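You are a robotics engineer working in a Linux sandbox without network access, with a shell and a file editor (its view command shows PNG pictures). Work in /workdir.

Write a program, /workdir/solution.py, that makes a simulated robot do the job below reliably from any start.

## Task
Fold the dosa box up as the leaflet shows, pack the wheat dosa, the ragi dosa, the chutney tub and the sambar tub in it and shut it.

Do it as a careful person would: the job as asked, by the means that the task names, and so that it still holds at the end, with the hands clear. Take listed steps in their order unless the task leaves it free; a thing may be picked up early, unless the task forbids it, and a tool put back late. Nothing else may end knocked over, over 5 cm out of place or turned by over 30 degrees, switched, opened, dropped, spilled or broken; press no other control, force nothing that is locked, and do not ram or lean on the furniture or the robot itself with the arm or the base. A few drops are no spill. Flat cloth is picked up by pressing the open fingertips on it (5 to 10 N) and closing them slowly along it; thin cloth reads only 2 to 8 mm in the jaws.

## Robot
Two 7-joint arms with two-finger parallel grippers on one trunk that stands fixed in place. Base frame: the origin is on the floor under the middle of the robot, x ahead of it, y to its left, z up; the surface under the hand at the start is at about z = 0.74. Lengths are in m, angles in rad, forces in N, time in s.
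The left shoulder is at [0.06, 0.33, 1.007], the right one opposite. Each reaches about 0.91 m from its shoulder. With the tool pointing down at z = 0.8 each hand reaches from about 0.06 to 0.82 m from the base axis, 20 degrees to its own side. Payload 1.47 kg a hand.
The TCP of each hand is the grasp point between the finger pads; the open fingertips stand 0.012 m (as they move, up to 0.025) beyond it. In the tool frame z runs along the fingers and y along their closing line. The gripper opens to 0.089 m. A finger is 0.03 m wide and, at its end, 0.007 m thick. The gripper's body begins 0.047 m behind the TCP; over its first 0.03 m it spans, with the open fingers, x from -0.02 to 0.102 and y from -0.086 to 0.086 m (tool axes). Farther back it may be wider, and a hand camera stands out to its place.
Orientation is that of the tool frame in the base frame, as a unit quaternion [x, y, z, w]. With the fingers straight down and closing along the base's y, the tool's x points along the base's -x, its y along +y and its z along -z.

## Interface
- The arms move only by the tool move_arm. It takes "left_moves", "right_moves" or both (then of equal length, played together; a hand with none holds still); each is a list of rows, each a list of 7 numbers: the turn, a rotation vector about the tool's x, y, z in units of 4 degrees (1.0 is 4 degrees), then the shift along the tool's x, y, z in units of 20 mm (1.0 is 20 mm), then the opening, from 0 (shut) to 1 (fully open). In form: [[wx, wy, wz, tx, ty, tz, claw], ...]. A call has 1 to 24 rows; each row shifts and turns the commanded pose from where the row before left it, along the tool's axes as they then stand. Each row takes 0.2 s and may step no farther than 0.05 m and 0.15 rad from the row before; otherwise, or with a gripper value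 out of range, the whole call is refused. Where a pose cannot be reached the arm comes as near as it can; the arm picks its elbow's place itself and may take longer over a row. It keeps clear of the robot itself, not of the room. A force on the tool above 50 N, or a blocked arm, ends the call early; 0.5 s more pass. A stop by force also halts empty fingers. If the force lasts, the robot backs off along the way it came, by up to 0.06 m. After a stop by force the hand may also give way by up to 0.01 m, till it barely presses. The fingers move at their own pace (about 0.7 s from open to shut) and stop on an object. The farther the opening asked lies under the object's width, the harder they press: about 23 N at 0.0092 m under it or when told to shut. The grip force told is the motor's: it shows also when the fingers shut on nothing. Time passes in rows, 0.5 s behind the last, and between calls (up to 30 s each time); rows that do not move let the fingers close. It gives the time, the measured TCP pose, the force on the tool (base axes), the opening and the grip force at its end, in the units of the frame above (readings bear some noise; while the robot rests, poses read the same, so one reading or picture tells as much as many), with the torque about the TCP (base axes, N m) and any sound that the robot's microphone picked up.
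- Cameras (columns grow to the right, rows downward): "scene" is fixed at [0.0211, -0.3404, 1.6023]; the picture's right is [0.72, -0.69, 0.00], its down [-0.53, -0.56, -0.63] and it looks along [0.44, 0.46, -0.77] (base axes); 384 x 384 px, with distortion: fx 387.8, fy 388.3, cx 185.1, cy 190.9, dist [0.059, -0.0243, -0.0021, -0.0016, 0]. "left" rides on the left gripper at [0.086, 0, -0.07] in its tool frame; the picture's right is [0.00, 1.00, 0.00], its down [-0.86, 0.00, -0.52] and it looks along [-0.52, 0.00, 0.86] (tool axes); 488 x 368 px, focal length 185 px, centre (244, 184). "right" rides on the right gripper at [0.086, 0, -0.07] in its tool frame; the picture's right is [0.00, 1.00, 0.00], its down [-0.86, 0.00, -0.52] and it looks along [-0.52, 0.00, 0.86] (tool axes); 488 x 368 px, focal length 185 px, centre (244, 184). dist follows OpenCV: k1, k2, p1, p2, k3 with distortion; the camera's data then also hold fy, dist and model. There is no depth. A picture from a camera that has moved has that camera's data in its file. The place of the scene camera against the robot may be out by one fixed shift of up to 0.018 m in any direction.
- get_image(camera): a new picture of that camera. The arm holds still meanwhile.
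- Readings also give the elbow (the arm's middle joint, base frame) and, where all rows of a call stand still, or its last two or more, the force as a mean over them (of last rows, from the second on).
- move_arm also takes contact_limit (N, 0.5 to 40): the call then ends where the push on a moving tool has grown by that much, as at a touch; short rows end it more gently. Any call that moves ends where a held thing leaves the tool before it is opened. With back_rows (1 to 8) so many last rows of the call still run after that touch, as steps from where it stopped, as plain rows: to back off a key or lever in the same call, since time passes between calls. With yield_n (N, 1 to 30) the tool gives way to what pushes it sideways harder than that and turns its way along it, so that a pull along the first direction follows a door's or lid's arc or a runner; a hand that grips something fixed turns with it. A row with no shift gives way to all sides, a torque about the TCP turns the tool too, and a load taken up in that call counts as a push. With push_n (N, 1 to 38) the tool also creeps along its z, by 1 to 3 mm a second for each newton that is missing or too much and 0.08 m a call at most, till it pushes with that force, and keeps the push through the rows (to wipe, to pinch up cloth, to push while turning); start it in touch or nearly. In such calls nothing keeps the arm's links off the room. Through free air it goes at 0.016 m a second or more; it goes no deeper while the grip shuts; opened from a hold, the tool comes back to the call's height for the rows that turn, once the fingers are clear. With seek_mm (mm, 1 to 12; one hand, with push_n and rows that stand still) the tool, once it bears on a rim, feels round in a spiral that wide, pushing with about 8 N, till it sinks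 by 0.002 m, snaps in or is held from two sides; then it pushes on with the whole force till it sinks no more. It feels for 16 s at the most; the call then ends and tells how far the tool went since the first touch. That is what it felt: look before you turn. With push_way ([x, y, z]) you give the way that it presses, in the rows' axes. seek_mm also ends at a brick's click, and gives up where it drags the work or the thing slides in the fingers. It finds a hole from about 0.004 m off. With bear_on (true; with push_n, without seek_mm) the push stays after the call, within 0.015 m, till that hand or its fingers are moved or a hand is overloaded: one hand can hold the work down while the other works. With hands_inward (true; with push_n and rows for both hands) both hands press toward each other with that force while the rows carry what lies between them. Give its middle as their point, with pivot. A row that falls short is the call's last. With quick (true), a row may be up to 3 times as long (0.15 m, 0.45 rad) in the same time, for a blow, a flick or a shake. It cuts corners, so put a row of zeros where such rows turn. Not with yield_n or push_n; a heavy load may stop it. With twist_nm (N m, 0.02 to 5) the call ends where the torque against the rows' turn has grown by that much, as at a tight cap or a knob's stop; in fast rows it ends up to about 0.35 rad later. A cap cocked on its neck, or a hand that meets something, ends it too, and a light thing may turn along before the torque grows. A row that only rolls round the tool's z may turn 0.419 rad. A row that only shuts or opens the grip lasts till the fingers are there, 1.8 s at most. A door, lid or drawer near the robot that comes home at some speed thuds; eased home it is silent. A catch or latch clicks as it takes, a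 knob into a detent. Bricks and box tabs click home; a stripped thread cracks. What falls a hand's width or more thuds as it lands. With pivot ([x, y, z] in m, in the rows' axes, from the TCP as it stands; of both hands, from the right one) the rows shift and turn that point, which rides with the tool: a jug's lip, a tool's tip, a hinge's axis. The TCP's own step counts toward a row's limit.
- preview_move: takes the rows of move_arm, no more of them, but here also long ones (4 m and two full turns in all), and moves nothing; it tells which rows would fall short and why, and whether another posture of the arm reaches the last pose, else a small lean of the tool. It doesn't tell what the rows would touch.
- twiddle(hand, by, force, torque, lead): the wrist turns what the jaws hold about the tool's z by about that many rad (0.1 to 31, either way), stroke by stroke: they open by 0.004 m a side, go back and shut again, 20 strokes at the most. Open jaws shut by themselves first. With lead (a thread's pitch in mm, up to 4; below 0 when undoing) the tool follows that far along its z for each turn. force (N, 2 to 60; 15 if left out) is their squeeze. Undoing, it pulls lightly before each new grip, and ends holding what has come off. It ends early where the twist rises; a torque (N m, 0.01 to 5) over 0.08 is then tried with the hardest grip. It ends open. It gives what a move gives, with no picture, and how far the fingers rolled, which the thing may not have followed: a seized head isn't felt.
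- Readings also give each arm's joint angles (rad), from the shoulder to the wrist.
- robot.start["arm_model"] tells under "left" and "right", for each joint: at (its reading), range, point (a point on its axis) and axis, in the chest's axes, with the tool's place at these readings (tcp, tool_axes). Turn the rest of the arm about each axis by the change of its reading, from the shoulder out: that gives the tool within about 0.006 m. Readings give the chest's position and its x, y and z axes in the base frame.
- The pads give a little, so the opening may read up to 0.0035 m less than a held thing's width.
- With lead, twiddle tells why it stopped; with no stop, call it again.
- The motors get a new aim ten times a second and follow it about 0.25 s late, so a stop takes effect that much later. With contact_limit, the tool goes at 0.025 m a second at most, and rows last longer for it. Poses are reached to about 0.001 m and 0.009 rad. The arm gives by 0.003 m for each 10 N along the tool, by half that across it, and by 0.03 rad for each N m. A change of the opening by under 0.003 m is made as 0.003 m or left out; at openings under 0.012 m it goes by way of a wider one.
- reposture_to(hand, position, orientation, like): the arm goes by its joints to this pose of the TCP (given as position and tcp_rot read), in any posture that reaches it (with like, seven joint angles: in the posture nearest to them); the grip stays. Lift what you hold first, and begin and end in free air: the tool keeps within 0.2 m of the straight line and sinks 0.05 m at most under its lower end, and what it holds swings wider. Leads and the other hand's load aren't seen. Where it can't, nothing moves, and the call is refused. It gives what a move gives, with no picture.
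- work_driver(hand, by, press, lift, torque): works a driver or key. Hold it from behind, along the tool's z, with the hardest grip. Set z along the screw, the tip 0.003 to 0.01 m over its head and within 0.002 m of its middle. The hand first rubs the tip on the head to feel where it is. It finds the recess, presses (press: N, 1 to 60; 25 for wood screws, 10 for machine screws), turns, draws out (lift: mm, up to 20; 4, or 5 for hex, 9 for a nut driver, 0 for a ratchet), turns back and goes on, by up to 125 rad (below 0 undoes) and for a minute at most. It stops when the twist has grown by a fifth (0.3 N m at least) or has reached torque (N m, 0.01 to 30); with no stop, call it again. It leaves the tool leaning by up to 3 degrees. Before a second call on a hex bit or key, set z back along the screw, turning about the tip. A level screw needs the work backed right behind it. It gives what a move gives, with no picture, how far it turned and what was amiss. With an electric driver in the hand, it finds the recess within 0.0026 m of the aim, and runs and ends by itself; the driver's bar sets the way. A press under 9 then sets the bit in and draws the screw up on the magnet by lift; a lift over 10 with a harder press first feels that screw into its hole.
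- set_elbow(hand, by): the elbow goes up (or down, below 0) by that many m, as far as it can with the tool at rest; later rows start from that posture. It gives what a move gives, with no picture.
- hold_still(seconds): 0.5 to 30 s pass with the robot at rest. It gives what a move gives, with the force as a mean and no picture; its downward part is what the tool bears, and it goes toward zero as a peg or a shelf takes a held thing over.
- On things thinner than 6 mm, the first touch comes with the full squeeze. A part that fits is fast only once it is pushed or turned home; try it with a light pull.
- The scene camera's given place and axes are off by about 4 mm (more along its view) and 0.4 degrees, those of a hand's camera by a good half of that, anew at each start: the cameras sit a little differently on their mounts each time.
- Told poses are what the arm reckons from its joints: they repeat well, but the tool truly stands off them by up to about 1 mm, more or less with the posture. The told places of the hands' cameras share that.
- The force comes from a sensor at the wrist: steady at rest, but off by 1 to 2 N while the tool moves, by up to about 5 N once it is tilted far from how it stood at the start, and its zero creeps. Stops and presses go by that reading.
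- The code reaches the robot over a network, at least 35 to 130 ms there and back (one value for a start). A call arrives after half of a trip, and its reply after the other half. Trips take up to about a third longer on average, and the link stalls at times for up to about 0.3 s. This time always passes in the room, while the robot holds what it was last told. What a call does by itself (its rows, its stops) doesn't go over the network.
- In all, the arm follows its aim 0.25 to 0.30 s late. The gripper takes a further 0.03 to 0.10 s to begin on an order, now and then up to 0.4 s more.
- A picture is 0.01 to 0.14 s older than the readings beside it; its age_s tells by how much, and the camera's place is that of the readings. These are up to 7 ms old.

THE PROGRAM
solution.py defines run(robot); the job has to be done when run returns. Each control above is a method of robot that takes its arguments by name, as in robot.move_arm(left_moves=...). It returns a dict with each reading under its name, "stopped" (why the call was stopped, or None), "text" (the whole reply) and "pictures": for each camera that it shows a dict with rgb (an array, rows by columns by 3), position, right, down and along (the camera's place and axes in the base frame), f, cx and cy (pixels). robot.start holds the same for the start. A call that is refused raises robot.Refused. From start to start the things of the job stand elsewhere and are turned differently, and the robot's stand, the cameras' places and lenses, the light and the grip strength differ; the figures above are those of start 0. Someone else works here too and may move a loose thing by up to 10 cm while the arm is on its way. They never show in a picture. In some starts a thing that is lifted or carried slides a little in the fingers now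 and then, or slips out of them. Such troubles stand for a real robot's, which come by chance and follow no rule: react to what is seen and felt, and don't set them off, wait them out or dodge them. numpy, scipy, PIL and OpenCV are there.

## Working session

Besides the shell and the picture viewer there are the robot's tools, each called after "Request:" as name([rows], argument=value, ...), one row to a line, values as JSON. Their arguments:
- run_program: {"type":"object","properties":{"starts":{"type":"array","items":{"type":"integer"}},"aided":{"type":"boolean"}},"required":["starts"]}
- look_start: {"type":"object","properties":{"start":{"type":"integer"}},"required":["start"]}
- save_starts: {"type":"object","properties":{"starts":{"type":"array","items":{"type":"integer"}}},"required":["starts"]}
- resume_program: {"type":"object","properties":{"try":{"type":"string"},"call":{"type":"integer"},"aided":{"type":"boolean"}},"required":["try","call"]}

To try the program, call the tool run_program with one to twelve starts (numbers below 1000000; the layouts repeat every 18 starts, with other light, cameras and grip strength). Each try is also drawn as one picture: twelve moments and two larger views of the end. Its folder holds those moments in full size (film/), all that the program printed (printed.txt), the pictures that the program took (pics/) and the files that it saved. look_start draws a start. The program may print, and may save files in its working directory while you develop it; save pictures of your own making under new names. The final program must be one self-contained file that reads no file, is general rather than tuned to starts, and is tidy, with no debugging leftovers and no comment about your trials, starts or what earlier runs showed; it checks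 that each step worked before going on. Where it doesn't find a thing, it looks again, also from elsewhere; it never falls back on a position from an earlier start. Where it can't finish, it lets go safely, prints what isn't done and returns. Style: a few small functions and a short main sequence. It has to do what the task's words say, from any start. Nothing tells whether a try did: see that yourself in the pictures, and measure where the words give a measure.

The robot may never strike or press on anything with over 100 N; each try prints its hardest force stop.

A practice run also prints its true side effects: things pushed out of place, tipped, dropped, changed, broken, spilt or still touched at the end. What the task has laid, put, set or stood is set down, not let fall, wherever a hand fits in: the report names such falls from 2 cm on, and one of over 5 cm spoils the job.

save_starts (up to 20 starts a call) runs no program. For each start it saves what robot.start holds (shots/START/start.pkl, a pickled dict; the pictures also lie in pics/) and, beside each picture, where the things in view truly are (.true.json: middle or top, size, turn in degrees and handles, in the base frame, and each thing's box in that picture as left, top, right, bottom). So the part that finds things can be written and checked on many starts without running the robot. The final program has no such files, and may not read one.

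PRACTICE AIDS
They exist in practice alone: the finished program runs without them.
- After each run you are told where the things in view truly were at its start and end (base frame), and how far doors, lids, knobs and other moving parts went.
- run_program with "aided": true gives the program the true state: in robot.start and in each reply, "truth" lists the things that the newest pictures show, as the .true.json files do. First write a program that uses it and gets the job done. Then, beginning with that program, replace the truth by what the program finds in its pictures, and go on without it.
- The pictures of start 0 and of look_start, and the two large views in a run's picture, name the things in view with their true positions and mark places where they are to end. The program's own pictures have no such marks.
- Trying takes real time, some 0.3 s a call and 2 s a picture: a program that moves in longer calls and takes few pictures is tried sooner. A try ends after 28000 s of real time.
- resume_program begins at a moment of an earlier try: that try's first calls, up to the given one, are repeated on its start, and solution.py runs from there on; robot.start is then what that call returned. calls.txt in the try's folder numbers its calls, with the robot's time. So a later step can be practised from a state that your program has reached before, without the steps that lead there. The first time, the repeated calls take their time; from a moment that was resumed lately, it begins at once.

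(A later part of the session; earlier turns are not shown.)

Request:
run_program(starts=[250,246,254,255,258,259,262,264,265,267,268,269], aided=true)

```text
start 250: the program ran to its end; ended at 835 s after 446 calls; force stops 0; side effects: none; picture: runs/069_start250/film.png
truly, at the start (base frame, m): dosa box middle [0.444, 0.145, 0.741], turned -106.0 degrees; wheat dosa middle [0.355, -0.196, 0.765], turned -114.0 degrees; dosa box inside top [0.445, 0.144, 0.743], turned -106.0 degrees; ragi dosa middle [0.417, -0.228, 0.765], turned -119.0 degrees; chutney tub middle [0.521, -0.231, 0.767], turned -117.0 degrees; sambar tub middle [0.479, -0.311, 0.767], turned -117.0 degrees; dosa box right side middle [0.409, 0.024, 0.741], turned to 0.0 degrees (shut 90.0, open 0.0); dosa box right front ear middle [0.301, 0.055, 0.741], turned to -0.0 degrees (shut 90.0, open 0.0); dosa box front wall middle [0.337, 0.175, 0.741], turned to -0.0 degrees (shut 90.0, open 0.0); dosa box wall top middle [0.311, 0.183, 0.741], turned to -0.0 degrees (shut 90.0, open 0.0); dosa box inner wall middle [0.285, 0.19, 0.741], turned to -0.0 degrees (shut 90.0, open 0.0); dosa box right back ear middle [0.515, -0.006, 0.741], turned to 0.0 degrees (shut 90.0, open 0.0); dosa box back wall middle [0.55, 0.114, 0.741], turned to -0.0 degrees (shut 90.0, open 0.0); parts board middle [0.438, -0.239, 0.745], turned -117.0 degrees; dosa box left side middle [0.478, 0.265, 0.741], turned to 0.0 degrees (shut 90.0, open 0.0); dosa box left front ear middle [0.37, 0.296, 0.741], turned to -0.0 degrees (shut 90.0, open 0.0)
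truly, at the end (base frame, m): dosa box wall top middle [0.344, 0.25, 0.789], turned to 91.1 degrees (shut 90.0, open 0.0); dosa box lid middle [0.409, 0.188, 0.788], turned to 92.8 degrees (shut 90.0, open 0.0); dosa box lid flap middle [0.349, 0.245, 0.767], turned to 87.0 degrees (shut 90.0, open 0.0); dosa box inner wall middle [0.346, 0.248, 0.766], turned to 88.0 degrees (shut 90.0, open 0.0); dosa box front wall middle [0.341, 0.253, 0.766], turned to 89.4 degrees (shut 90.0, open 0.0); dosa box left lid wing middle [0.474, 0.26, 0.77], turned to 89.7 degrees (shut 90.0, open 0.0); dosa box right lid wing middle [0.339, 0.12, 0.77], turned to 89.3 degrees (shut 90.0, open 0.0); dosa box left side middle [0.474, 0.266, 0.766], turned to 90.0 degrees (shut 90.0, open 0.0); dosa box right side middle [0.333, 0.119, 0.766], turned to 89.3 degrees (shut 90.0, open 0.0); dosa box back wall middle [0.467, 0.132, 0.766], turned to 88.0 degrees (shut 90.0, open 0.0); dosa box right back ear middle [0.412, 0.081, 0.766], turned to 89.4 degrees (shut 90.0, open 0.0); parts board middle [0.438, -0.239, 0.745], turned -117.0 degrees
truly, parts that move: dosa box right side turns from 90 (shut) to 0 (open) degrees: 0 at the start, 0 to 149.1 on the way, 89.3 at the end; dosa box right front ear turns from 90 (shut) to 0 (open) degrees: -0 at the start, -38.4 to 146.2 on the way, 89.6 at the end; dosa box front wall turns from 90 (shut) to 0 (open) degrees: -0 at the start, -0 to 90.7 on the way, 89.4 at the end; dosa box wall top turns from 90 (shut) to 0 (open) degrees: -0 at the start, -0 to 97.5 on the way, 91.1 at the end; dosa box inner wall turns from 90 (shut) to 0 (open) degrees: -0 at the start, -0 to 109.6 on the way, 88 at the end; dosa box right back ear turns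 from 90 (shut) to 0 (open) degrees: 0 at the start, -38.4 to 145 on the way, 89.4 at the end; dosa box back wall turns from 90 (shut) to 0 (open) degrees: -0 at the start, -0 to 90.5 on the way, 88 at the end; dosa box left side turns from 90 (shut) to 0 (open) degrees: 0 at the start, 0 to 148.4 on the way, 90 at the end
== finished (#446 t835) mounts [array([ 1.2,  3.3, -2.5, -1.7,  7. , -1.7]), array([ 1.3, -1.7, -0.5, -2. , -3.6, -7.1])]

start 246: the program ran to its end; ended at 885 s after 482 calls; force stops 0; side effects: none; picture: runs/069_start246/film.png
truly, at the start (base frame, m): dosa box middle [0.474, 0.199, 0.741], turned -93.0 degrees; wheat dosa middle [0.427, -0.056, 0.765], turned -155.0 degrees; dosa box inside top [0.475, 0.199, 0.743], turned -93.0 degrees; ragi dosa middle [0.452, -0.121, 0.765], turned -160.0 degrees; chutney tub middle [0.529, -0.191, 0.767], turned -158.0 degrees; sambar tub middle [0.445, -0.225, 0.767], turned -158.0 degrees; parts board middle [0.461, -0.143, 0.745], turned -158.0 degrees; dosa box back wall middle [0.584, 0.194, 0.741], turned to -0.0 degrees (shut 90.0, open 0.0); dosa box left back ear middle [0.589, 0.32, 0.741], turned to 0.0 degrees (shut 90.0, open 0.0); dosa box lid middle [0.69, 0.19, 0.741], turned to 0.0 degrees (shut 90.0, open 0.0); dosa box left lid wing middle [0.698, 0.305, 0.741], turned to 0.0 degrees (shut 90.0, open 0.0); dosa box left side middle [0.479, 0.325, 0.741], turned to 0.0 degrees (shut 90.0, open 0.0); dosa box right back ear middle [0.578, 0.069, 0.741], turned to 0.0 degrees (shut 90.0, open 0.0); dosa box lid flap middle [0.791, 0.185, 0.741], turned to 0.0 degrees (shut 90.0, open 0.0); dosa box right lid wing middle [0.688, 0.074, 0.741], turned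 to 0.0 degrees (shut 90.0, open 0.0); dosa box right side middle [0.468, 0.074, 0.741], turned to 0.0 degrees (shut 90.0, open 0.0)
truly, at the end (base frame, m): dosa box wall top middle [0.296, 0.168, 0.79], turned to 89.6 degrees (shut 90.0, open 0.0); dosa box lid middle [0.377, 0.207, 0.789], turned to 93.2 degrees (shut 90.0, open 0.0); dosa box lid flap middle [0.303, 0.171, 0.768], turned to 86.5 degrees (shut 90.0, open 0.0); dosa box inner wall middle [0.299, 0.169, 0.766], turned to 89.5 degrees (shut 90.0, open 0.0); dosa box front wall middle [0.293, 0.166, 0.766], turned to 89.4 degrees (shut 90.0, open 0.0); dosa box left lid wing middle [0.332, 0.293, 0.77], turned to 90.0 degrees (shut 90.0, open 0.0); dosa box left side middle [0.326, 0.296, 0.766], turned to 89.9 degrees (shut 90.0, open 0.0); dosa box right side middle [0.415, 0.113, 0.766], turned to 89.8 degrees (shut 90.0, open 0.0); dosa box back wall middle [0.45, 0.242, 0.766], turned to 87.4 degrees (shut 90.0, open 0.0); parts board middle [0.461, -0.143, 0.745], turned -158.0 degrees
truly, parts that move: dosa box back wall turns from 90 (shut) to 0 (open) degrees: -0 at the start, -0.3 to 90.5 on the way, 87.4 at the end; dosa box left back ear turns from 90 (shut) to 0 (open) degrees: 0 at the start, -36.3 to 146.7 on the way, 89.4 at the end; dosa box lid turns from 90 (shut) to 0 (open) degrees: 0 at the start, -0.9 to 93.2 on the way, 93.2 at the end; dosa box left lid wing turns from 90 (shut) to 0 (open) degrees: 0 at the start, 0 to 152.2 on the way, 90 at the end; dosa box left side turns from 90 (shut) to 0 (open) degrees: 0 at the start, 0 to 148.7 on the way, 89.9 at the end; dosa box right back ear turns from 90 (shut) to 0 (open) degrees: 0 at the start, -34.4 to 150.5 on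 the way, 89.4 at the end; dosa box lid flap turns from 90 (shut) to 0 (open) degrees: 0 at the start, 0 to 118 on the way, 86.5 at the end; dosa box right lid wing turns from 90 (shut) to 0 (open) degrees: 0 at the start, 0 to 148.9 on the way, 88.1 at the end
Trying again: the food is not where it was
== finished (#482 t885) mounts [array([ 2.6,  2.1,  0. ,  2.4, -1.2,  2.3]), array([ 1.7,  0. , -1. ,  1.6,  2. , -3. ])]

start 254: the program ran to its end; ended at 812 s after 451 calls; force stops 0; side effects: none; picture: runs/069_start254/film.png
truly, at the start (base frame, m): dosa box middle [0.449, 0.196, 0.741], turned -123.0 degrees; wheat dosa middle [0.581, -0.2, 0.765], turned 70.0 degrees; dosa box inside top [0.45, 0.196, 0.743], turned -123.0 degrees; ragi dosa middle [0.517, -0.173, 0.765], turned 65.0 degrees; chutney tub middle [0.413, -0.179, 0.767], turned 67.0 degrees; sambar tub middle [0.447, -0.096, 0.767], turned 67.0 degrees; dosa box right side middle [0.381, 0.091, 0.741], turned to 0.0 degrees (shut 90.0, open 0.0); dosa box back wall middle [0.542, 0.136, 0.741], turned to -0.0 degrees (shut 90.0, open 0.0); dosa box right back ear middle [0.474, 0.031, 0.741], turned to 0.0 degrees (shut 90.0, open 0.0); dosa box front wall middle [0.356, 0.257, 0.741], turned to -0.0 degrees (shut 90.0, open 0.0); dosa box right front ear middle [0.286, 0.152, 0.741], turned to -0.0 degrees (shut 90.0, open 0.0); dosa box wall top middle [0.333, 0.271, 0.741], turned to -0.0 degrees (shut 90.0, open 0.0); dosa box left side middle [0.517, 0.302, 0.741], turned to 0.0 degrees (shut 90.0, open 0.0); dosa box inner wall middle [0.31, 0.286, 0.741], turned to -0.0 degrees (shut 90.0, open 0.0); dosa box left back ear middle [0.61, 0.242, 0.741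], turned to 0.0 degrees (shut 90.0, open 0.0); dosa box lid middle [0.631, 0.079, 0.741], turned to 0.0 degrees (shut 90.0, open 0.0)
truly, at the end (base frame, m): dosa box wall top middle [0.295, 0.159, 0.79], turned to 90.5 degrees (shut 90.0, open 0.0); dosa box lid middle [0.378, 0.194, 0.789], turned to 92.9 degrees (shut 90.0, open 0.0); dosa box lid flap middle [0.303, 0.162, 0.769], turned to 86.8 degrees (shut 90.0, open 0.0); dosa box inner wall middle [0.299, 0.16, 0.766], turned to 88.7 degrees (shut 90.0, open 0.0); dosa box front wall middle [0.292, 0.157, 0.766], turned to 89.4 degrees (shut 90.0, open 0.0); dosa box left lid wing middle [0.337, 0.282, 0.771], turned to 90.0 degrees (shut 90.0, open 0.0); dosa box right side middle [0.412, 0.098, 0.766], turned to 89.8 degrees (shut 90.0, open 0.0); dosa box left side middle [0.332, 0.285, 0.766], turned to 90.1 degrees (shut 90.0, open 0.0); dosa box back wall middle [0.453, 0.226, 0.766], turned to 87.4 degrees (shut 90.0, open 0.0); parts board middle [0.495, -0.164, 0.745], turned 67.0 degrees
truly, parts that move: dosa box right side turns from 90 (shut) to 0 (open) degrees: 0 at the start, 0 to 148.4 on the way, 89.8 at the end; dosa box back wall turns from 90 (shut) to 0 (open) degrees: -0 at the start, -0.2 to 90.5 on the way, 87.4 at the end; dosa box right back ear turns from 90 (shut) to 0 (open) degrees: 0 at the start, -35.1 to 142.6 on the way, 89.4 at the end; dosa box front wall turns from 90 (shut) to 0 (open) degrees: -0 at the start, -0 to 90.6 on the way, 89.4 at the end; dosa box right front ear turns from 90 (shut) to 0 (open) degrees: -0 at the start, -35.1 to 149.9 on the way, 89.6 at the end; dosa box wall top turns from 90 (shut) to 0 (open) degrees: -0 at the start, -0 to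 97.6 on the way, 90.5 at the end; dosa box left side turns from 90 (shut) to 0 (open) degrees: 0 at the start, 0 to 146.7 on the way, 90.1 at the end; dosa box inner wall turns from 90 (shut) to 0 (open) degrees: -0 at the start, -0 to 107.8 on the way, 88.7 at the end
== finished (#451 t812) mounts [array([-1.4,  1.4, -4.9,  0. , -1.4, -0.7]), array([-0.6,  1.8, -1.6,  1.5,  2.4, -2.9])]

start 255: the program ran to its end; ended at 877 s after 494 calls; force stops 0; side effects: none; picture: runs/069_start255/film.png
truly, at the start (base frame, m): dosa box middle [0.475, 0.211, 0.741], turned -91.0 degrees; wheat dosa middle [0.352, -0.209, 0.765], turned -15.0 degrees; dosa box inside top [0.476, 0.211, 0.743], turned -91.0 degrees; ragi dosa middle [0.374, -0.143, 0.765], turned -20.0 degrees; chutney tub middle [0.359, -0.039, 0.767], turned -18.0 degrees; sambar tub middle [0.445, -0.067, 0.767], turned -18.0 degrees; parts board middle [0.381, -0.12, 0.745], turned -18.0 degrees; dosa box front wall middle [0.364, 0.212, 0.741], turned to -0.0 degrees (shut 90.0, open 0.0); dosa box wall top middle [0.337, 0.212, 0.741], turned to -0.0 degrees (shut 90.0, open 0.0); dosa box inner wall middle [0.31, 0.212, 0.741], turned to -0.0 degrees (shut 90.0, open 0.0); dosa box right front ear middle [0.361, 0.086, 0.741], turned to -0.0 degrees (shut 90.0, open 0.0); dosa box right side middle [0.473, 0.085, 0.741], turned to 0.0 degrees (shut 90.0, open 0.0); dosa box left front ear middle [0.364, 0.337, 0.741], turned to -0.0 degrees (shut 90.0, open 0.0); dosa box left side middle [0.476, 0.336, 0.741], turned to 0.0 degrees (shut 90.0, open 0.0); dosa box back wall middle [0.585, 0.209, 0.741], turned to -0.0 degrees (shut 90.0, open 0.0); dosa box right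 back ear middle [0.583, 0.084, 0.741], turned to 0.0 degrees (shut 90.0, open 0.0)
truly, at the end (base frame, m): dosa box middle [0.365, 0.187, 0.741], turned -68.0 degrees; wheat dosa middle [0.35, 0.24, 0.758], turned 22.0 degrees; dosa box inside top [0.367, 0.188, 0.743], turned -68.0 degrees; ragi dosa middle [0.374, -0.143, 0.765], turned -20.0 degrees; chutney tub middle [0.359, -0.039, 0.767], turned -18.0 degrees; sambar tub middle [0.445, -0.067, 0.767], turned -18.0 degrees; dosa box left side middle [0.328, 0.282, 0.766], turned to 89.2 degrees (shut 90.0, open 0.0); dosa box wall top middle [0.287, 0.156, 0.79], turned to 89.7 degrees (shut 90.0, open 0.0); dosa box left back ear middle [0.417, 0.288, 0.766], turned to 84.3 degrees (shut 90.0, open 0.0); dosa box inner wall middle [0.291, 0.158, 0.766], turned to 89.5 degrees (shut 90.0, open 0.0); dosa box front wall middle [0.284, 0.155, 0.766], turned to 89.4 degrees (shut 90.0, open 0.0); dosa box back wall middle [0.464, 0.226, 0.755], turned to 34.8 degrees (shut 90.0, open 0.0); dosa box left lid wing middle [0.503, 0.346, 0.832], turned to 90.7 degrees (shut 90.0, open 0.0); dosa box right back ear middle [0.471, 0.149, 0.765], turned to 88.5 degrees (shut 90.0, open 0.0); dosa box right side middle [0.402, 0.093, 0.766], turned to 90.2 degrees (shut 90.0, open 0.0); dosa box lid middle [0.545, 0.259, 0.814], turned to -1.0 degrees (shut 90.0, open 0.0)
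truly, parts that move: dosa box front wall turns from 90 (shut) to 0 (open) degrees: -0 at the start, -0 to 90.6 on the way, 89.4 at the end; dosa box wall top turns from 90 (shut) to 0 (open) degrees: -0 at the start, -0 to 97.5 on the way, 89.7 at the end; dosa box inner wall turns from 90 (shut) to 0 (open) degrees: -0 at the start, -0 to 109.9 on the way, 89.5 at the end; dosa box right front ear turns from 90 (shut) to 0 (open) degrees: -0 at the start, -28.3 to 148.1 on the way, 89.6 at the end; dosa box right side turns from 90 (shut) to 0 (open) degrees: 0 at the start, 0 to 146.9 on the way, 90.2 at the end; dosa box left front ear turns from 90 (shut) to 0 (open) degrees: -0 at the start, -32.4 to 147.5 on the way, 89.6 at the end; dosa box left side turns from 90 (shut) to 0 (open) degrees: 0 at the start, 0 to 147.8 on the way, 89.2 at the end; dosa box back wall turns from 90 (shut) to 0 (open) degrees: -0 at the start, -0 to 89.1 on the way, 34.8 at the end
STOPPED: the wheat dosa does not get into the box

start 258: the program ran to its end; ended at 912 s after 472 calls; force stops 0; side effects: none; picture: runs/069_start258/film.png
truly, at the start (base frame, m): dosa box middle [0.507, 0.193, 0.741], turned -118.0 degrees; wheat dosa middle [0.641, -0.094, 0.765], turned 145.0 degrees; dosa box inside top [0.509, 0.192, 0.743], turned -118.0 degrees; ragi dosa middle [0.599, -0.15, 0.765], turned 140.0 degrees; chutney tub middle [0.577, -0.252, 0.767], turned 142.0 degrees; sambar tub middle [0.506, -0.197, 0.767], turned 142.0 degrees; dosa box front wall middle [0.409, 0.245, 0.741], turned to -0.0 degrees (shut 90.0, open 0.0); dosa box back wall middle [0.605, 0.141, 0.741], turned to -0.0 degrees (shut 90.0, open 0.0); dosa box left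 side middle [0.566, 0.304, 0.741], turned to 0.0 degrees (shut 90.0, open 0.0); dosa box right side middle [0.448, 0.082, 0.741], turned to 0.0 degrees (shut 90.0, open 0.0); dosa box wall top middle [0.385, 0.258, 0.741], turned to -0.0 degrees (shut 90.0, open 0.0); dosa box left front ear middle [0.467, 0.356, 0.741], turned to -0.0 degrees (shut 90.0, open 0.0); dosa box inner wall middle [0.361, 0.271, 0.741], turned to -0.0 degrees (shut 90.0, open 0.0); dosa box left back ear middle [0.663, 0.252, 0.741], turned to 0.0 degrees (shut 90.0, open 0.0); dosa box right front ear middle [0.349, 0.135, 0.741], turned to -0.0 degrees (shut 90.0, open 0.0); dosa box right back ear middle [0.545, 0.03, 0.741], turned to 0.0 degrees (shut 90.0, open 0.0)
truly, at the end (base frame, m): dosa box inside top [0.361, 0.03, 0.743], turned -16.0 degrees; dosa box wall top middle [0.337, -0.052, 0.79], turned to 87.9 degrees (shut 90.0, open 0.0); dosa box lid middle [0.362, 0.035, 0.788], turned to 93.8 degrees (shut 90.0, open 0.0); dosa box lid flap middle [0.34, -0.044, 0.766], turned to 85.9 degrees (shut 90.0, open 0.0); dosa box inner wall middle [0.338, -0.049, 0.766], turned to 91.2 degrees (shut 90.0, open 0.0); dosa box front wall middle [0.336, -0.056, 0.766], turned to 89.4 degrees (shut 90.0, open 0.0); dosa box left lid wing middle [0.268, 0.059, 0.769], turned to 89.0 degrees (shut 90.0, open 0.0); dosa box right lid wing middle [0.455, 0.006, 0.769], turned to 89.9 degrees (shut 90.0, open 0.0); dosa box left side middle [0.262, 0.056, 0.766], turned to 89.5 degrees (shut 90.0, open 0.0); dosa box right side middle [0.458, 0.0, 0.766], turned to 89.9 degrees (shut 90.0, open 0.0); dosa box back wall middle [0.384, 0.112, 0.766], turned to 87.4 degrees (shut 90.0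, open 0.0); parts board middle [0.584, -0.169, 0.745], turned 142.0 degrees
truly, parts that move: dosa box front wall turns from 90 (shut) to 0 (open) degrees: -0 at the start, -0 to 90.6 on the way, 89.4 at the end; dosa box back wall turns from 90 (shut) to 0 (open) degrees: -0 at the start, -0.1 to 90.5 on the way, 87.4 at the end; dosa box left side turns from 90 (shut) to 0 (open) degrees: 0 at the start, 0 to 145.6 on the way, 89.5 at the end; dosa box right side turns from 90 (shut) to 0 (open) degrees: 0 at the start, 0 to 147 on the way, 89.9 at the end; dosa box wall top turns from 90 (shut) to 0 (open) degrees: -0 at the start, -0 to 97.5 on the way, 87.9 at the end; dosa box left front ear turns from 90 (shut) to 0 (open) degrees: -0 at the start, -26.2 to 151.9 on the way, 89.6 at the end; dosa box inner wall turns from 90 (shut) to 0 (open) degrees: -0 at the start, -0 to 109.4 on the way, 91.2 at the end; dosa box left back ear turns from 90 (shut) to 0 (open) degrees: 0 at the start, -26.2 to 148.7 on the way, 89.4 at the end
== finished (#472 t912) mounts [array([-0.1,  1.7,  3.4,  1.4,  3.8,  0.2]), array([-1.6,  1. , -3.1,  2.2,  2.6,  1.4])]

start 259: the program ran to its end; ended at 883 s after 466 calls; force stops 0; side effects: none; picture: runs/069_start259/film.png
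truly, at the start (base frame, m): dosa box middle [0.484, 0.212, 0.741], turned -122.0 degrees; wheat dosa middle [0.472, -0.066, 0.765], turned -165.0 degrees; dosa box inside top [0.486, 0.211, 0.743], turned -122.0 degrees; ragi dosa middle [0.486, -0.134, 0.765], turned -170.0 degrees; chutney tub middle [0.55, -0.217, 0.767], turned -168.0 degrees; sambar tub middle [0.461, -0.235, 0.767], turned -168.0 degrees; dosa box front wall middle [0.39, 0.27, 0.741], turned to -0.0 degrees (shut 90.0, open 0.0); dosa box left side middle [0.55, 0.319, 0.741], turned to 0.0 degrees (shut 90.0, open 0.0); dosa box back wall middle [0.578, 0.154, 0.741], turned to -0.0 degrees (shut 90.0, open 0.0); dosa box wall top middle [0.367, 0.285, 0.741], turned to -0.0 degrees (shut 90.0, open 0.0); dosa box right side middle [0.418, 0.105, 0.741], turned to 0.0 degrees (shut 90.0, open 0.0); dosa box left front ear middle [0.455, 0.378, 0.741], turned to -0.0 degrees (shut 90.0, open 0.0); dosa box inner wall middle [0.344, 0.299, 0.741], turned to -0.0 degrees (shut 90.0, open 0.0); dosa box left back ear middle [0.644, 0.261, 0.741], turned to 0.0 degrees (shut 90.0, open 0.0); dosa box right front ear middle [0.323, 0.164, 0.741], turned to -0.0 degrees (shut 90.0, open 0.0); dosa box right back ear middle [0.512, 0.047, 0.741], turned to 0.0 degrees (shut 90.0, open 0.0)
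truly, at the end (base frame, m): dosa box wall top middle [0.321, 0.138, 0.79], turned to 89.5 degrees (shut 90.0, open 0.0); dosa box lid middle [0.398, 0.183, 0.789], turned to 91.6 degrees (shut 90.0, open 0.0); dosa box lid flap middle [0.328, 0.142, 0.769], turned to 88.2 degrees (shut 90.0, open 0.0); dosa box front wall middle [0.318, 0.136, 0.766], turned to 89.4 degrees (shut 90.0, open 0.0); dosa box left lid wing middle [0.347, 0.265, 0.771], turned to 89.2 degrees (shut 90.0, open 0.0); dosa box left side middle [0.342, 0.268, 0.766], turned to 89.2 degrees (shut 90.0, open 0.0); dosa box right side middle [0.444, 0.092, 0.766], turned to 89.9 degrees (shut 90.0, open 0.0); parts board middle [0.491, -0.158, 0.745], turned -168.0 degrees
truly, parts that move: dosa box front wall turns from 90 (shut) to 0 (open) degrees: -0 at the start, -0 to 90.6 on the way, 89.4 at the end; dosa box left side turns from 90 (shut) to 0 (open) degrees: 0 at the start, 0 to 147.1 on the way, 89.2 at the end; dosa box back wall turns from 90 (shut) to 0 (open) degrees: -0 at the start, -0.3 to 90.5 on the way, 88.6 at the end; dosa box wall top turns from 90 (shut) to 0 (open) degrees: -0 at the start, -0 to 97.5 on the way, 89.5 at the end; dosa box right side turns from 90 (shut) to 0 (open) degrees: 0 at the start, 0 to 146.7 on the way, 89.9 at the end; dosa box left front ear turns from 90 (shut) to 0 (open) degrees: -0 at the start, -29.3 to 148.3 on the way, 89.6 at the end; dosa box inner wall turns from 90 (shut) to 0 (open) degrees: -0 at the start, -0 to 109.5 on the way, 89.6 at the end; dosa box left back ear turns from 90 (shut) to 0 (open) degrees: 0 at the start, -29.2 to 143.5 on the way, 89.5 at the end
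   !! track the box is not where it was
Trying again: the box is not where it was
== finished (#466 t883) mounts [array([ 1.8, -1.1, -1.5,  4.2,  2.6, -2. ]), array([-1.6, -0.1, -0.8, -1.6, -1.5, -1.2])]

start 262: the program ran to its end; ended at 861 s after 462 calls; force stops 0; side effects: none; picture: runs/069_start262/film.png
truly, at the start (base frame, m): dosa box middle [0.431, 0.107, 0.741], turned -102.0 degrees; wheat dosa middle [0.508, -0.381, 0.765], turned 12.0 degrees; dosa box inside top [0.433, 0.106, 0.743], turned -102.0 degrees; ragi dosa middle [0.497, -0.312, 0.765], turned 7.0 degrees; chutney tub middle [0.438, -0.226, 0.767], turned 9.0 degrees; sambar tub middle [0.527, -0.212, 0.767], turned 9.0 degrees; dosa box back wall middle [0.54, 0.085, 0.741], turned to -0.0 degrees (shut 90.0, open 0.0); dosa box right back ear middle [0.514, -0.038, 0.741], turned to 0.0 degrees (shut 90.0, open 0.0); dosa box lid middle [0.643, 0.063, 0.741], turned to 0.0 degrees (shut 90.0, open 0.0); dosa box right lid wing middle [0.623, -0.05, 0.741], turned to 0.0 degrees (shut 90.0, open 0.0); dosa box right side middle [0.406, -0.016, 0.741], turned to 0.0 degrees (shut 90.0, open 0.0); parts board middle [0.493, -0.289, 0.745], turned 9.0 degrees; dosa box left back ear middle [0.565, 0.208, 0.741], turned to 0.0 degrees (shut 90.0, open 0.0); dosa box left lid wing middle [0.67, 0.176, 0.741], turned to 0.0 degrees (shut 90.0, open 0.0); dosa box lid flap middle [0.742, 0.043, 0.741], turned to 0.0 degrees (shut 90.0, open 0.0); dosa box left side middle [0.457, 0.23, 0.741], turned to 0.0 degrees (shut 90.0, open 0.0)
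truly, at the end (base frame, m): dosa box wall top middle [0.373, 0.229, 0.79], turned to 89.5 degrees (shut 90.0, open 0.0); dosa box lid middle [0.437, 0.165, 0.788], turned to 93.4 degrees (shut 90.0, open 0.0); dosa box lid flap middle [0.379, 0.223, 0.766], turned to 86.4 degrees (shut 90.0, open 0.0); dosa box front wall middle [0.371, 0.232, 0.766], turned to 89.4 degrees (shut 90.0, open 0.0); dosa box left lid wing middle [0.504, 0.236, 0.769], turned to 89.5 degrees (shut 90.0, open 0.0); dosa box left side middle [0.504, 0.242, 0.766], turned to 89.4 degrees (shut 90.0, open 0.0); dosa box right side middle [0.361, 0.098, 0.766], turned to 90.1 degrees (shut 90.0, open 0.0); dosa box back wall middle [0.494, 0.108, 0.766], turned to 87.9 degrees (shut 90.0, open 0.0); dosa box right back ear middle [0.439, 0.059, 0.765], turned to 89.5 degrees (shut 90.0, open 0.0); parts board middle [0.493, -0.289, 0.745], turned 9.0 degrees; dosa box leaflet middle [0.719, 0.483, 0.873], turned -100.0 degrees
truly, parts that move: dosa box back wall turns from 90 (shut) to 0 (open) degrees: -0 at the start, -0.2 to 90.5 on the way, 87.9 at the end; dosa box right back ear turns from 90 (shut) to 0 (open) degrees: 0 at the start, -40.6 to 150.7 on the way, 89.5 at the end; dosa box lid turns from 90 (shut) to 0 (open) degrees: 0 at the start, -2 to 93.4 on the way, 93.4 at the end; dosa box right lid wing turns from 90 (shut) to 0 (open) degrees: 0 at the start, 0 to 149.6 on the way, 88.5 at the end; dosa box right side turns from 90 (shut) to 0 (open) degrees: 0 at the start, 0 to 149.7 on the way, 90.1 at the end; dosa box left back ear turns from 90 (shut) to 0 (open) degrees: 0 at the start, -34.7 to 142.5 on the way, 89.4 at the end; dosa box left lid wing turns from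 90 (shut) to 0 (open) degrees: 0 at the start, 0 to 151.7 on the way, 89.5 at the end; dosa box lid flap turns from 90 (shut) to 0 (open) degrees: 0 at the start, 0 to 115.4 on the way, 86.4 at the end
== finished (#462 t861) mounts [array([-0.8, -0.7, -3.7,  2.4,  2.4,  1. ]), array([ 1.4,  1.3,  1.4,  4.6, -2.2, -2.3])]

start 264: the program ran to its end; ended at 911 s after 475 calls; force stops 0; side effects: none; picture: runs/069_start264/film.png
truly, at the start (base frame, m): dosa box middle [0.474, 0.199, 0.741], turned -93.0 degrees; wheat dosa middle [0.427, -0.056, 0.765], turned -155.0 degrees; dosa box inside top [0.475, 0.199, 0.743], turned -93.0 degrees; ragi dosa middle [0.452, -0.121, 0.765], turned -160.0 degrees; chutney tub middle [0.529, -0.191, 0.767], turned -158.0 degrees; sambar tub middle [0.445, -0.225, 0.767], turned -158.0 degrees; dosa box front wall middle [0.363, 0.204, 0.741], turned to -0.0 degrees (shut 90.0, open 0.0); dosa box wall top middle [0.336, 0.205, 0.741], turned to -0.0 degrees (shut 90.0, open 0.0); dosa box inner wall middle [0.309, 0.207, 0.741], turned to -0.0 degrees (shut 90.0, open 0.0); dosa box left front ear middle [0.367, 0.33, 0.741], turned to -0.0 degrees (shut 90.0, open 0.0); dosa box left side middle [0.479, 0.325, 0.741], turned to 0.0 degrees (shut 90.0, open 0.0); dosa box right front ear middle [0.356, 0.079, 0.741], turned to -0.0 degrees (shut 90.0, open 0.0); parts board middle [0.461, -0.143, 0.745], turned -158.0 degrees; dosa box right side middle [0.468, 0.074, 0.741], turned to 0.0 degrees (shut 90.0, open 0.0); dosa box back wall middle [0.584, 0.194, 0.741], turned to -0.0 degrees (shut 90.0, open 0.0); dosa box left back ear middle [0.589, 0.32, 0.741], turned to 0.0 degrees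 (shut 90.0, open 0.0)
truly, at the end (base frame, m): dosa box inside top [0.347, 0.128, 0.743], turned -73.0 degrees; dosa box lid middle [0.352, 0.13, 0.788], turned to 93.8 degrees (shut 90.0, open 0.0); dosa box left lid wing middle [0.321, 0.222, 0.769], turned to 88.1 degrees (shut 90.0, open 0.0); dosa box left side middle [0.316, 0.225, 0.766], turned to 89.4 degrees (shut 90.0, open 0.0); dosa box back wall middle [0.429, 0.153, 0.766], turned to 87.4 degrees (shut 90.0, open 0.0); dosa box wall top middle [0.266, 0.103, 0.789], turned to 91.6 degrees (shut 90.0, open 0.0); dosa box lid flap middle [0.274, 0.105, 0.766], turned to 85.8 degrees (shut 90.0, open 0.0); dosa box inner wall middle [0.269, 0.104, 0.766], turned to 87.6 degrees (shut 90.0, open 0.0); dosa box front wall middle [0.263, 0.102, 0.766], turned to 89.4 degrees (shut 90.0, open 0.0); parts board middle [0.461, -0.143, 0.745], turned -158.0 degrees; dosa box right lid wing middle [0.378, 0.036, 0.769], turned to 89.8 degrees (shut 90.0, open 0.0); dosa box right side middle [0.376, 0.031, 0.766], turned to 90.1 degrees (shut 90.0, open 0.0)
truly, parts that move: dosa box front wall turns from 90 (shut) to 0 (open) degrees: -0 at the start, -0 to 90.6 on the way, 89.4 at the end; dosa box wall top turns from 90 (shut) to 0 (open) degrees: -0 at the start, -0 to 97.7 on the way, 91.6 at the end; dosa box inner wall turns from 90 (shut) to 0 (open) degrees: -0 at the start, -0 to 109.9 on the way, 87.6 at the end; dosa box left front ear turns from 90 (shut) to 0 (open) degrees: -0 at the start, -33.3 to 150.4 on the way, 89.6 at the end; dosa box left side turns from 90 (shut) to 0 (open) degrees: 0 at the start, 0 to 147.8 on the way, 89.4 at the end; dosa box right front ear turns from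 90 (shut) to 0 (open) degrees: -0 at the start, -38 to 143.9 on the way, 89.6 at the end; dosa box right side turns from 90 (shut) to 0 (open) degrees: 0 at the start, 0 to 149 on the way, 90.1 at the end; dosa box back wall turns from 90 (shut) to 0 (open) degrees: -0 at the start, -0.4 to 90.5 on the way, 87.4 at the end
   !! track the box is not where it was
Trying again: the box is not where it was
   !! track the box is not where it was
Trying again: the box is not where it was
   !! track the box is not where it was
STOPPED: the card does not stay as it is folded

start 265: the program ran to its end; ended at 818 s after 440 calls; force stops 0; side effects: none; picture: runs/069_start265/film.png
truly, at the start (base frame, m): dosa box middle [0.459, 0.157, 0.741], turned -102.0 degrees; wheat dosa middle [0.498, -0.252, 0.765], turned -6.0 degrees; dosa box inside top [0.461, 0.157, 0.743], turned -102.0 degrees; ragi dosa middle [0.509, -0.183, 0.765], turned -11.0 degrees; chutney tub middle [0.48, -0.083, 0.767], turned -9.0 degrees; sambar tub middle [0.569, -0.098, 0.767], turned -9.0 degrees; parts board middle [0.513, -0.159, 0.745], turned -9.0 degrees; dosa box front wall middle [0.351, 0.181, 0.741], turned to -0.0 degrees (shut 90.0, open 0.0); dosa box wall top middle [0.324, 0.187, 0.741], turned to -0.0 degrees (shut 90.0, open 0.0); dosa box left side middle [0.486, 0.28, 0.741], turned to 0.0 degrees (shut 90.0, open 0.0); dosa box right side middle [0.432, 0.034, 0.741], turned to 0.0 degrees (shut 90.0, open 0.0); dosa box inner wall middle [0.298, 0.193, 0.741], turned to -0.0 degrees (shut 90.0, open 0.0); dosa box back wall middle [0.568, 0.133, 0.741], turned to -0.0 degrees (shut 90.0, open 0.0); dosa box left front ear middle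 [0.377, 0.304, 0.741], turned to -0.0 degrees (shut 90.0, open 0.0); dosa box right front ear middle [0.323, 0.059, 0.741], turned to -0.0 degrees (shut 90.0, open 0.0); dosa box left back ear middle [0.594, 0.256, 0.741], turned to 0.0 degrees (shut 90.0, open 0.0)
truly, at the end (base frame, m): dosa box wall top middle [0.261, 0.108, 0.789], turned to 90.9 degrees (shut 90.0, open 0.0); dosa box lid middle [0.349, 0.13, 0.789], turned to 93.2 degrees (shut 90.0, open 0.0); dosa box lid flap middle [0.269, 0.11, 0.768], turned to 86.4 degrees (shut 90.0, open 0.0); dosa box inner wall middle [0.265, 0.109, 0.766], turned to 88.3 degrees (shut 90.0, open 0.0); dosa box front wall middle [0.258, 0.107, 0.766], turned to 89.4 degrees (shut 90.0, open 0.0); dosa box right lid wing middle [0.37, 0.034, 0.77], turned to 88.8 degrees (shut 90.0, open 0.0); dosa box left lid wing middle [0.323, 0.224, 0.77], turned to 88.3 degrees (shut 90.0, open 0.0); dosa box right side middle [0.367, 0.029, 0.766], turned to 89.8 degrees (shut 90.0, open 0.0); dosa box left side middle [0.318, 0.227, 0.766], turned to 89.3 degrees (shut 90.0, open 0.0); dosa box back wall middle [0.427, 0.149, 0.766], turned to 87.4 degrees (shut 90.0, open 0.0); parts board middle [0.513, -0.159, 0.745], turned -9.0 degrees
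truly, parts that move: dosa box front wall turns from 90 (shut) to 0 (open) degrees: -0 at the start, -0 to 90.7 on the way, 89.4 at the end; dosa box wall top turns from 90 (shut) to 0 (open) degrees: -0 at the start, -0 to 97.6 on the way, 90.9 at the end; dosa box left side turns from 90 (shut) to 0 (open) degrees: 0 at the start, 0 to 148.5 on the way, 89.3 at the end; dosa box right side turns from 90 (shut) to 0 (open) degrees: 0 at the start, 0 to 148.8 on the way, 89.8 at the end; dosa box inner wall turns from 90 (shut) to 0 (open) degrees: -0 at the start, -0 to 109.1 on the way, 88.3 at the end; dosa box back wall turns from 90 (shut) to 0 (open) degrees: -0 at the start, -0.4 to 90.5 on the way, 87.4 at the end; dosa box left front ear turns from 90 (shut) to 0 (open) degrees: -0 at the start, -35.6 to 152.4 on the way, 89.6 at the end; dosa box right front ear turns from 90 (shut) to 0 (open) degrees: -0 at the start, -36.9 to 144.1 on the way, 89.6 at the end
== finished (#440 t818) mounts [array([-1.4,  1.7, -0.6,  1.7, -6.7,  0.5]), array([1.9, 2. , 0.6, 0.8, 4.5, 4.2])]

start 267: the program ran to its end; ended at 813 s after 451 calls; force stops 0; side effects: none; picture: runs/069_start267/film.png
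truly, at the start (base frame, m): dosa box middle [0.492, 0.16, 0.741], turned -100.0 degrees; wheat dosa middle [0.535, -0.178, 0.765], turned 93.0 degrees; dosa box inside top [0.493, 0.16, 0.743], turned -100.0 degrees; ragi dosa middle [0.465, -0.178, 0.765], turned 88.0 degrees; chutney tub middle [0.371, -0.223, 0.767], turned 90.0 degrees; sambar tub middle [0.371, -0.133, 0.767], turned 90.0 degrees; dosa box front wall middle [0.382, 0.179, 0.741], turned to -0.0 degrees (shut 90.0, open 0.0); dosa box wall top middle [0.355, 0.183, 0.741], turned to -0.0 degrees (shut 90.0, open 0.0); dosa box right side middle [0.471, 0.036, 0.741], turned to 0.0 degrees (shut 90.0, open 0.0); dosa box right front ear middle [0.36, 0.055, 0.741], turned to -0.0 degrees (shut 90.0, open 0.0); dosa box inner wall middle [0.329, 0.188, 0.741], turned to -0.0 degrees (shut 90.0, open 0.0); parts board middle [0.441, -0.178, 0.745], turned 90.0 degrees; dosa box back wall middle [0.601, 0.142, 0.741], turned to -0.0 degrees (shut 90.0, open 0.0); dosa box left side middle [0.513, 0.284, 0.741], turned to 0.0 degrees (shut 90.0, open 0.0); dosa box left front ear middle [0.402, 0.303, 0.741], turned to -0.0 degrees (shut 90.0, open 0.0); dosa box right back ear middle [0.58, 0.018, 0.741], turned to 0.0 degrees (shut 90.0, open 0.0)
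truly, at the end (base frame, m): dosa box wall top middle [0.258, 0.087, 0.79], turned to 89.1 degrees (shut 90.0, open 0.0); dosa box lid middle [0.346, 0.109, 0.789], turned to 92.8 degrees (shut 90.0, open 0.0); dosa box lid flap middle [0.266, 0.089, 0.769], turned to 86.9 degrees (shut 90.0, open 0.0); dosa box inner wall middle [0.262, 0.088, 0.766], turned to 90.1 degrees (shut 90.0, open 0.0); dosa box front wall middle [0.255, 0.087, 0.766], turned to 89.4 degrees (shut 90.0, open 0.0); dosa box left lid wing middle [0.32, 0.203, 0.77], turned to 89.3 degrees (shut 90.0, open 0.0); dosa box right lid wing middle [0.366, 0.014, 0.77], turned to 89.6 degrees (shut 90.0, open 0.0); dosa box left side middle [0.315, 0.206, 0.766], turned to 89.3 degrees (shut 90.0, open 0.0); dosa box right side middle [0.364, 0.009, 0.766], turned to 89.7 degrees (shut 90.0, open 0.0); dosa box back wall middle [0.424, 0.128, 0.766], turned to 87.7 degrees (shut 90.0, open 0.0); parts board middle [0.441, -0.178, 0.745], turned 90.0 degrees
truly, parts that move: dosa box front wall turns from 90 (shut) to 0 (open) degrees: -0 at the start, -0 to 90.6 on the way, 89.4 at the end; dosa box wall top turns from 90 (shut) to 0 (open) degrees: -0 at the start, -0 to 97.9 on the way, 89.1 at the end; dosa box right side turns from 90 (shut) to 0 (open) degrees: 0 at the start, 0 to 148.5 on the way, 89.7 at the end; dosa box right front ear turns from 90 (shut) to 0 (open) degrees: -0 at the start, -35.6 to 146.1 on the way, 89.6 at the end; dosa box inner wall turns from 90 (shut) to 0 (open) degrees: -0 at the start, -0 to 109.6 on the way, 90.1 at the end; dosa box back wall turns from 90 (shut) to 0 (open) degrees: -0 at the start, -0.4 to 90.5 on the way, 87.7 at the end; dosa box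 left side turns from 90 (shut) to 0 (open) degrees: 0 at the start, 0 to 148.3 on the way, 89.3 at the end; dosa box left front ear turns from 90 (shut) to 0 (open) degrees: -0 at the start, -34.6 to 150.8 on the way, 89.6 at the end
== finished (#451 t813) mounts [array([ 4.1,  0.6, -2.7,  1.9,  3.9, -0.2]), array([-0.7,  2. , -1.5,  0.8, -0.9, -3.1])]

start 268: the program ran to its end; ended at 816 s after 448 calls; force stops 0; side effects: none; picture: runs/069_start268/film.png
truly, at the start (base frame, m): dosa box middle [0.444, 0.145, 0.741], turned -106.0 degrees; wheat dosa middle [0.355, -0.196, 0.765], turned -114.0 degrees; dosa box inside top [0.445, 0.144, 0.743], turned -106.0 degrees; ragi dosa middle [0.417, -0.228, 0.765], turned -119.0 degrees; chutney tub middle [0.521, -0.231, 0.767], turned -117.0 degrees; sambar tub middle [0.479, -0.311, 0.767], turned -117.0 degrees; parts board middle [0.438, -0.239, 0.745], turned -117.0 degrees; dosa box right side middle [0.409, 0.024, 0.741], turned to 0.0 degrees (shut 90.0, open 0.0); dosa box right front ear middle [0.301, 0.055, 0.741], turned to -0.0 degrees (shut 90.0, open 0.0); dosa box right back ear middle [0.515, -0.006, 0.741], turned to 0.0 degrees (shut 90.0, open 0.0); dosa box front wall middle [0.337, 0.175, 0.741], turned to -0.0 degrees (shut 90.0, open 0.0); dosa box wall top middle [0.311, 0.183, 0.741], turned to -0.0 degrees (shut 90.0, open 0.0); dosa box back wall middle [0.55, 0.114, 0.741], turned to -0.0 degrees (shut 90.0, open 0.0); dosa box inner wall middle [0.285, 0.19, 0.741], turned to -0.0 degrees (shut 90.0, open 0.0); dosa box right lid wing middle [0.623, -0.027, 0.741], turned to 0.0 degrees (shut 90.0, open 0.0); dosa box left side middle [0.478, 0.266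, 0.741], turned to 0.0 degrees (shut 90.0, open 0.0)
truly, at the end (base frame, m): dosa box wall top middle [0.343, 0.255, 0.79], turned to 89.3 degrees (shut 90.0, open 0.0); dosa box lid middle [0.408, 0.192, 0.788], turned to 93.0 degrees (shut 90.0, open 0.0); dosa box lid flap middle [0.349, 0.249, 0.768], turned to 86.7 degrees (shut 90.0, open 0.0); dosa box front wall middle [0.341, 0.257, 0.766], turned to 89.4 degrees (shut 90.0, open 0.0); dosa box left lid wing middle [0.473, 0.263, 0.77], turned to 90.9 degrees (shut 90.0, open 0.0); dosa box right lid wing middle [0.338, 0.124, 0.77], turned to 89.0 degrees (shut 90.0, open 0.0); dosa box left side middle [0.473, 0.269, 0.766], turned to 90.2 degrees (shut 90.0, open 0.0); dosa box right side middle [0.332, 0.124, 0.766], turned to 89.3 degrees (shut 90.0, open 0.0); dosa box back wall middle [0.465, 0.135, 0.766], turned to 87.7 degrees (shut 90.0, open 0.0); dosa box right back ear middle [0.41, 0.085, 0.766], turned to 89.4 degrees (shut 90.0, open 0.0); parts board middle [0.438, -0.239, 0.745], turned -117.0 degrees
truly, parts that move: dosa box right side turns from 90 (shut) to 0 (open) degrees: 0 at the start, 0 to 147.7 on the way, 89.3 at the end; dosa box right front ear turns from 90 (shut) to 0 (open) degrees: -0 at the start, -31.9 to 146.7 on the way, 89.6 at the end; dosa box right back ear turns from 90 (shut) to 0 (open) degrees: 0 at the start, -31.9 to 145.7 on the way, 89.4 at the end; dosa box front wall turns from 90 (shut) to 0 (open) degrees: -0 at the start, -0 to 90.7 on the way, 89.4 at the end; dosa box wall top turns from 90 (shut) to 0 (open) degrees: -0 at the start, -0 to 97.8 on the way, 89.3 at the end; dosa box back wall turns from 90 (shut) to 0 (open) degrees: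 -0 at the start, -0.2 to 90.5 on the way, 87.7 at the end; dosa box inner wall turns from 90 (shut) to 0 (open) degrees: -0 at the start, -0 to 108.9 on the way, 89.8 at the end; dosa box right lid wing turns from 90 (shut) to 0 (open) degrees: 0 at the start, 0 to 150.5 on the way, 89 at the end
== finished (#448 t816) mounts [array([ 0.5,  4.2, -5. ,  4.6, -0.1,  2.7]), array([-0.9,  0.4, -6. , -0.9,  3.5, -0.4])]

start 269: the program ran to its end; ended at 663 s after 326 calls; force stops 0; side effects: none; picture: runs/069_start269/film.png
truly, at the start (base frame, m): dosa box middle [0.52, 0.2, 0.741], turned -118.0 degrees; wheat dosa middle [0.395, -0.221, 0.765], turned -34.0 degrees; dosa box inside top [0.521, 0.199, 0.743], turned -118.0 degrees; ragi dosa middle [0.437, -0.165, 0.765], turned -39.0 degrees; chutney tub middle [0.458, -0.063, 0.767], turned -37.0 degrees; sambar tub middle [0.53, -0.118, 0.767], turned -37.0 degrees; parts board middle [0.452, -0.146, 0.745], turned -37.0 degrees; dosa box front wall middle [0.421, 0.252, 0.741], turned to -0.0 degrees (shut 90.0, open 0.0); dosa box right front ear middle [0.362, 0.141, 0.741], turned to -0.0 degrees (shut 90.0, open 0.0); dosa box wall top middle [0.397, 0.264, 0.741], turned to -0.0 degrees (shut 90.0, open 0.0); dosa box right side middle [0.461, 0.089, 0.741], turned to 0.0 degrees (shut 90.0, open 0.0); dosa box inner wall middle [0.373, 0.277, 0.741], turned to -0.0 degrees (shut 90.0, open 0.0); dosa box left front ear middle [0.478, 0.364, 0.741], turned to -0.0 degrees (shut 90.0, open 0.0); dosa box back wall middle [0.618, 0.149, 0.741], turned to -0.0 degrees (shut 90.0, open 0.0); dosa box right back ear middle [0.559, 0.038, 0.741], turned to 0.0 degrees (shut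 90.0, open 0.0); dosa box left side middle [0.578, 0.312, 0.741], turned to 0.0 degrees (shut 90.0, open 0.0)
truly, at the end (base frame, m): dosa box middle [0.489, 0.311, 0.793], turned -155.0 degrees; wheat dosa middle [0.395, -0.221, 0.765], turned -34.0 degrees; dosa box inside top [0.49, 0.308, 0.794], turned -155.0 degrees; ragi dosa middle [0.437, -0.165, 0.765], turned -39.0 degrees; chutney tub middle [0.459, -0.063, 0.767], turned -37.0 degrees; sambar tub middle [0.53, -0.118, 0.767], turned -37.0 degrees; dosa box wall top middle [0.473, 0.345, 0.882], turned to 89.6 degrees (shut 90.0, open 0.0); dosa box right side middle [0.403, 0.254, 0.813], turned to 89.5 degrees (shut 90.0, open 0.0); dosa box front wall middle [0.466, 0.36, 0.865], turned to 89.4 degrees (shut 90.0, open 0.0); dosa box right back ear middle [0.457, 0.204, 0.762], turned to 85.1 degrees (shut 90.0, open 0.0); parts board middle [0.452, -0.146, 0.745], turned -37.0 degrees; dosa box left side middle [0.587, 0.341, 0.813], turned to 89.3 degrees (shut 90.0, open 0.0); dosa box right lid wing middle [0.47, 0.078, 0.742], turned to 0.4 degrees (shut 90.0, open 0.0); dosa box back wall middle [0.529, 0.226, 0.742], turned to 37.0 degrees (shut 90.0, open 0.0); dosa box left back ear middle [0.592, 0.267, 0.762], turned to 84.8 degrees (shut 90.0, open 0.0); dosa box lid middle [0.574, 0.13, 0.742], turned to -0.2 degrees (shut 90.0, open 0.0)
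truly, parts that move: dosa box front wall turns from 90 (shut) to 0 (open) degrees: -0 at the start, -0 to 90.6 on the way, 89.4 at the end; dosa box right front ear turns from 90 (shut) to 0 (open) degrees: -0 at the start, -36.2 to 144.6 on the way, 89.6 at the end; dosa box wall top turns from 90 (shut) to 0 (open) degrees: -0 at the start, -0 to 97.6 on the way, 89.6 at the end; dosa box right side turns from 90 (shut) to 0 (open) degrees: 0 at the start, 0 to 148.6 on the way, 89.5 at the end; dosa box inner wall turns from 90 (shut) to 0 (open) degrees: -0 at the start, -0 to 109.8 on the way, 89.5 at the end; dosa box left front ear turns from 90 (shut) to 0 (open) degrees: -0 at the start, -27.9 to 149.7 on the way, 89.6 at the end; dosa box back wall turns from 90 (shut) to 0 (open) degrees: -0 at the start, -0.2 to 89.2 on the way, 37 at the end; dosa box right back ear turns from 90 (shut) to 0 (open) degrees: 0 at the start, -36.2 to 146.7 on the way, 85.1 at the end
Trying again: the fingers did not come down on the table
Trying again: the fingers did not come down on the table
Trying again: the fingers did not come down on the table
Trying again: the fingers did not come down on the table
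STOPPED: the card does not stay as it is folded
```

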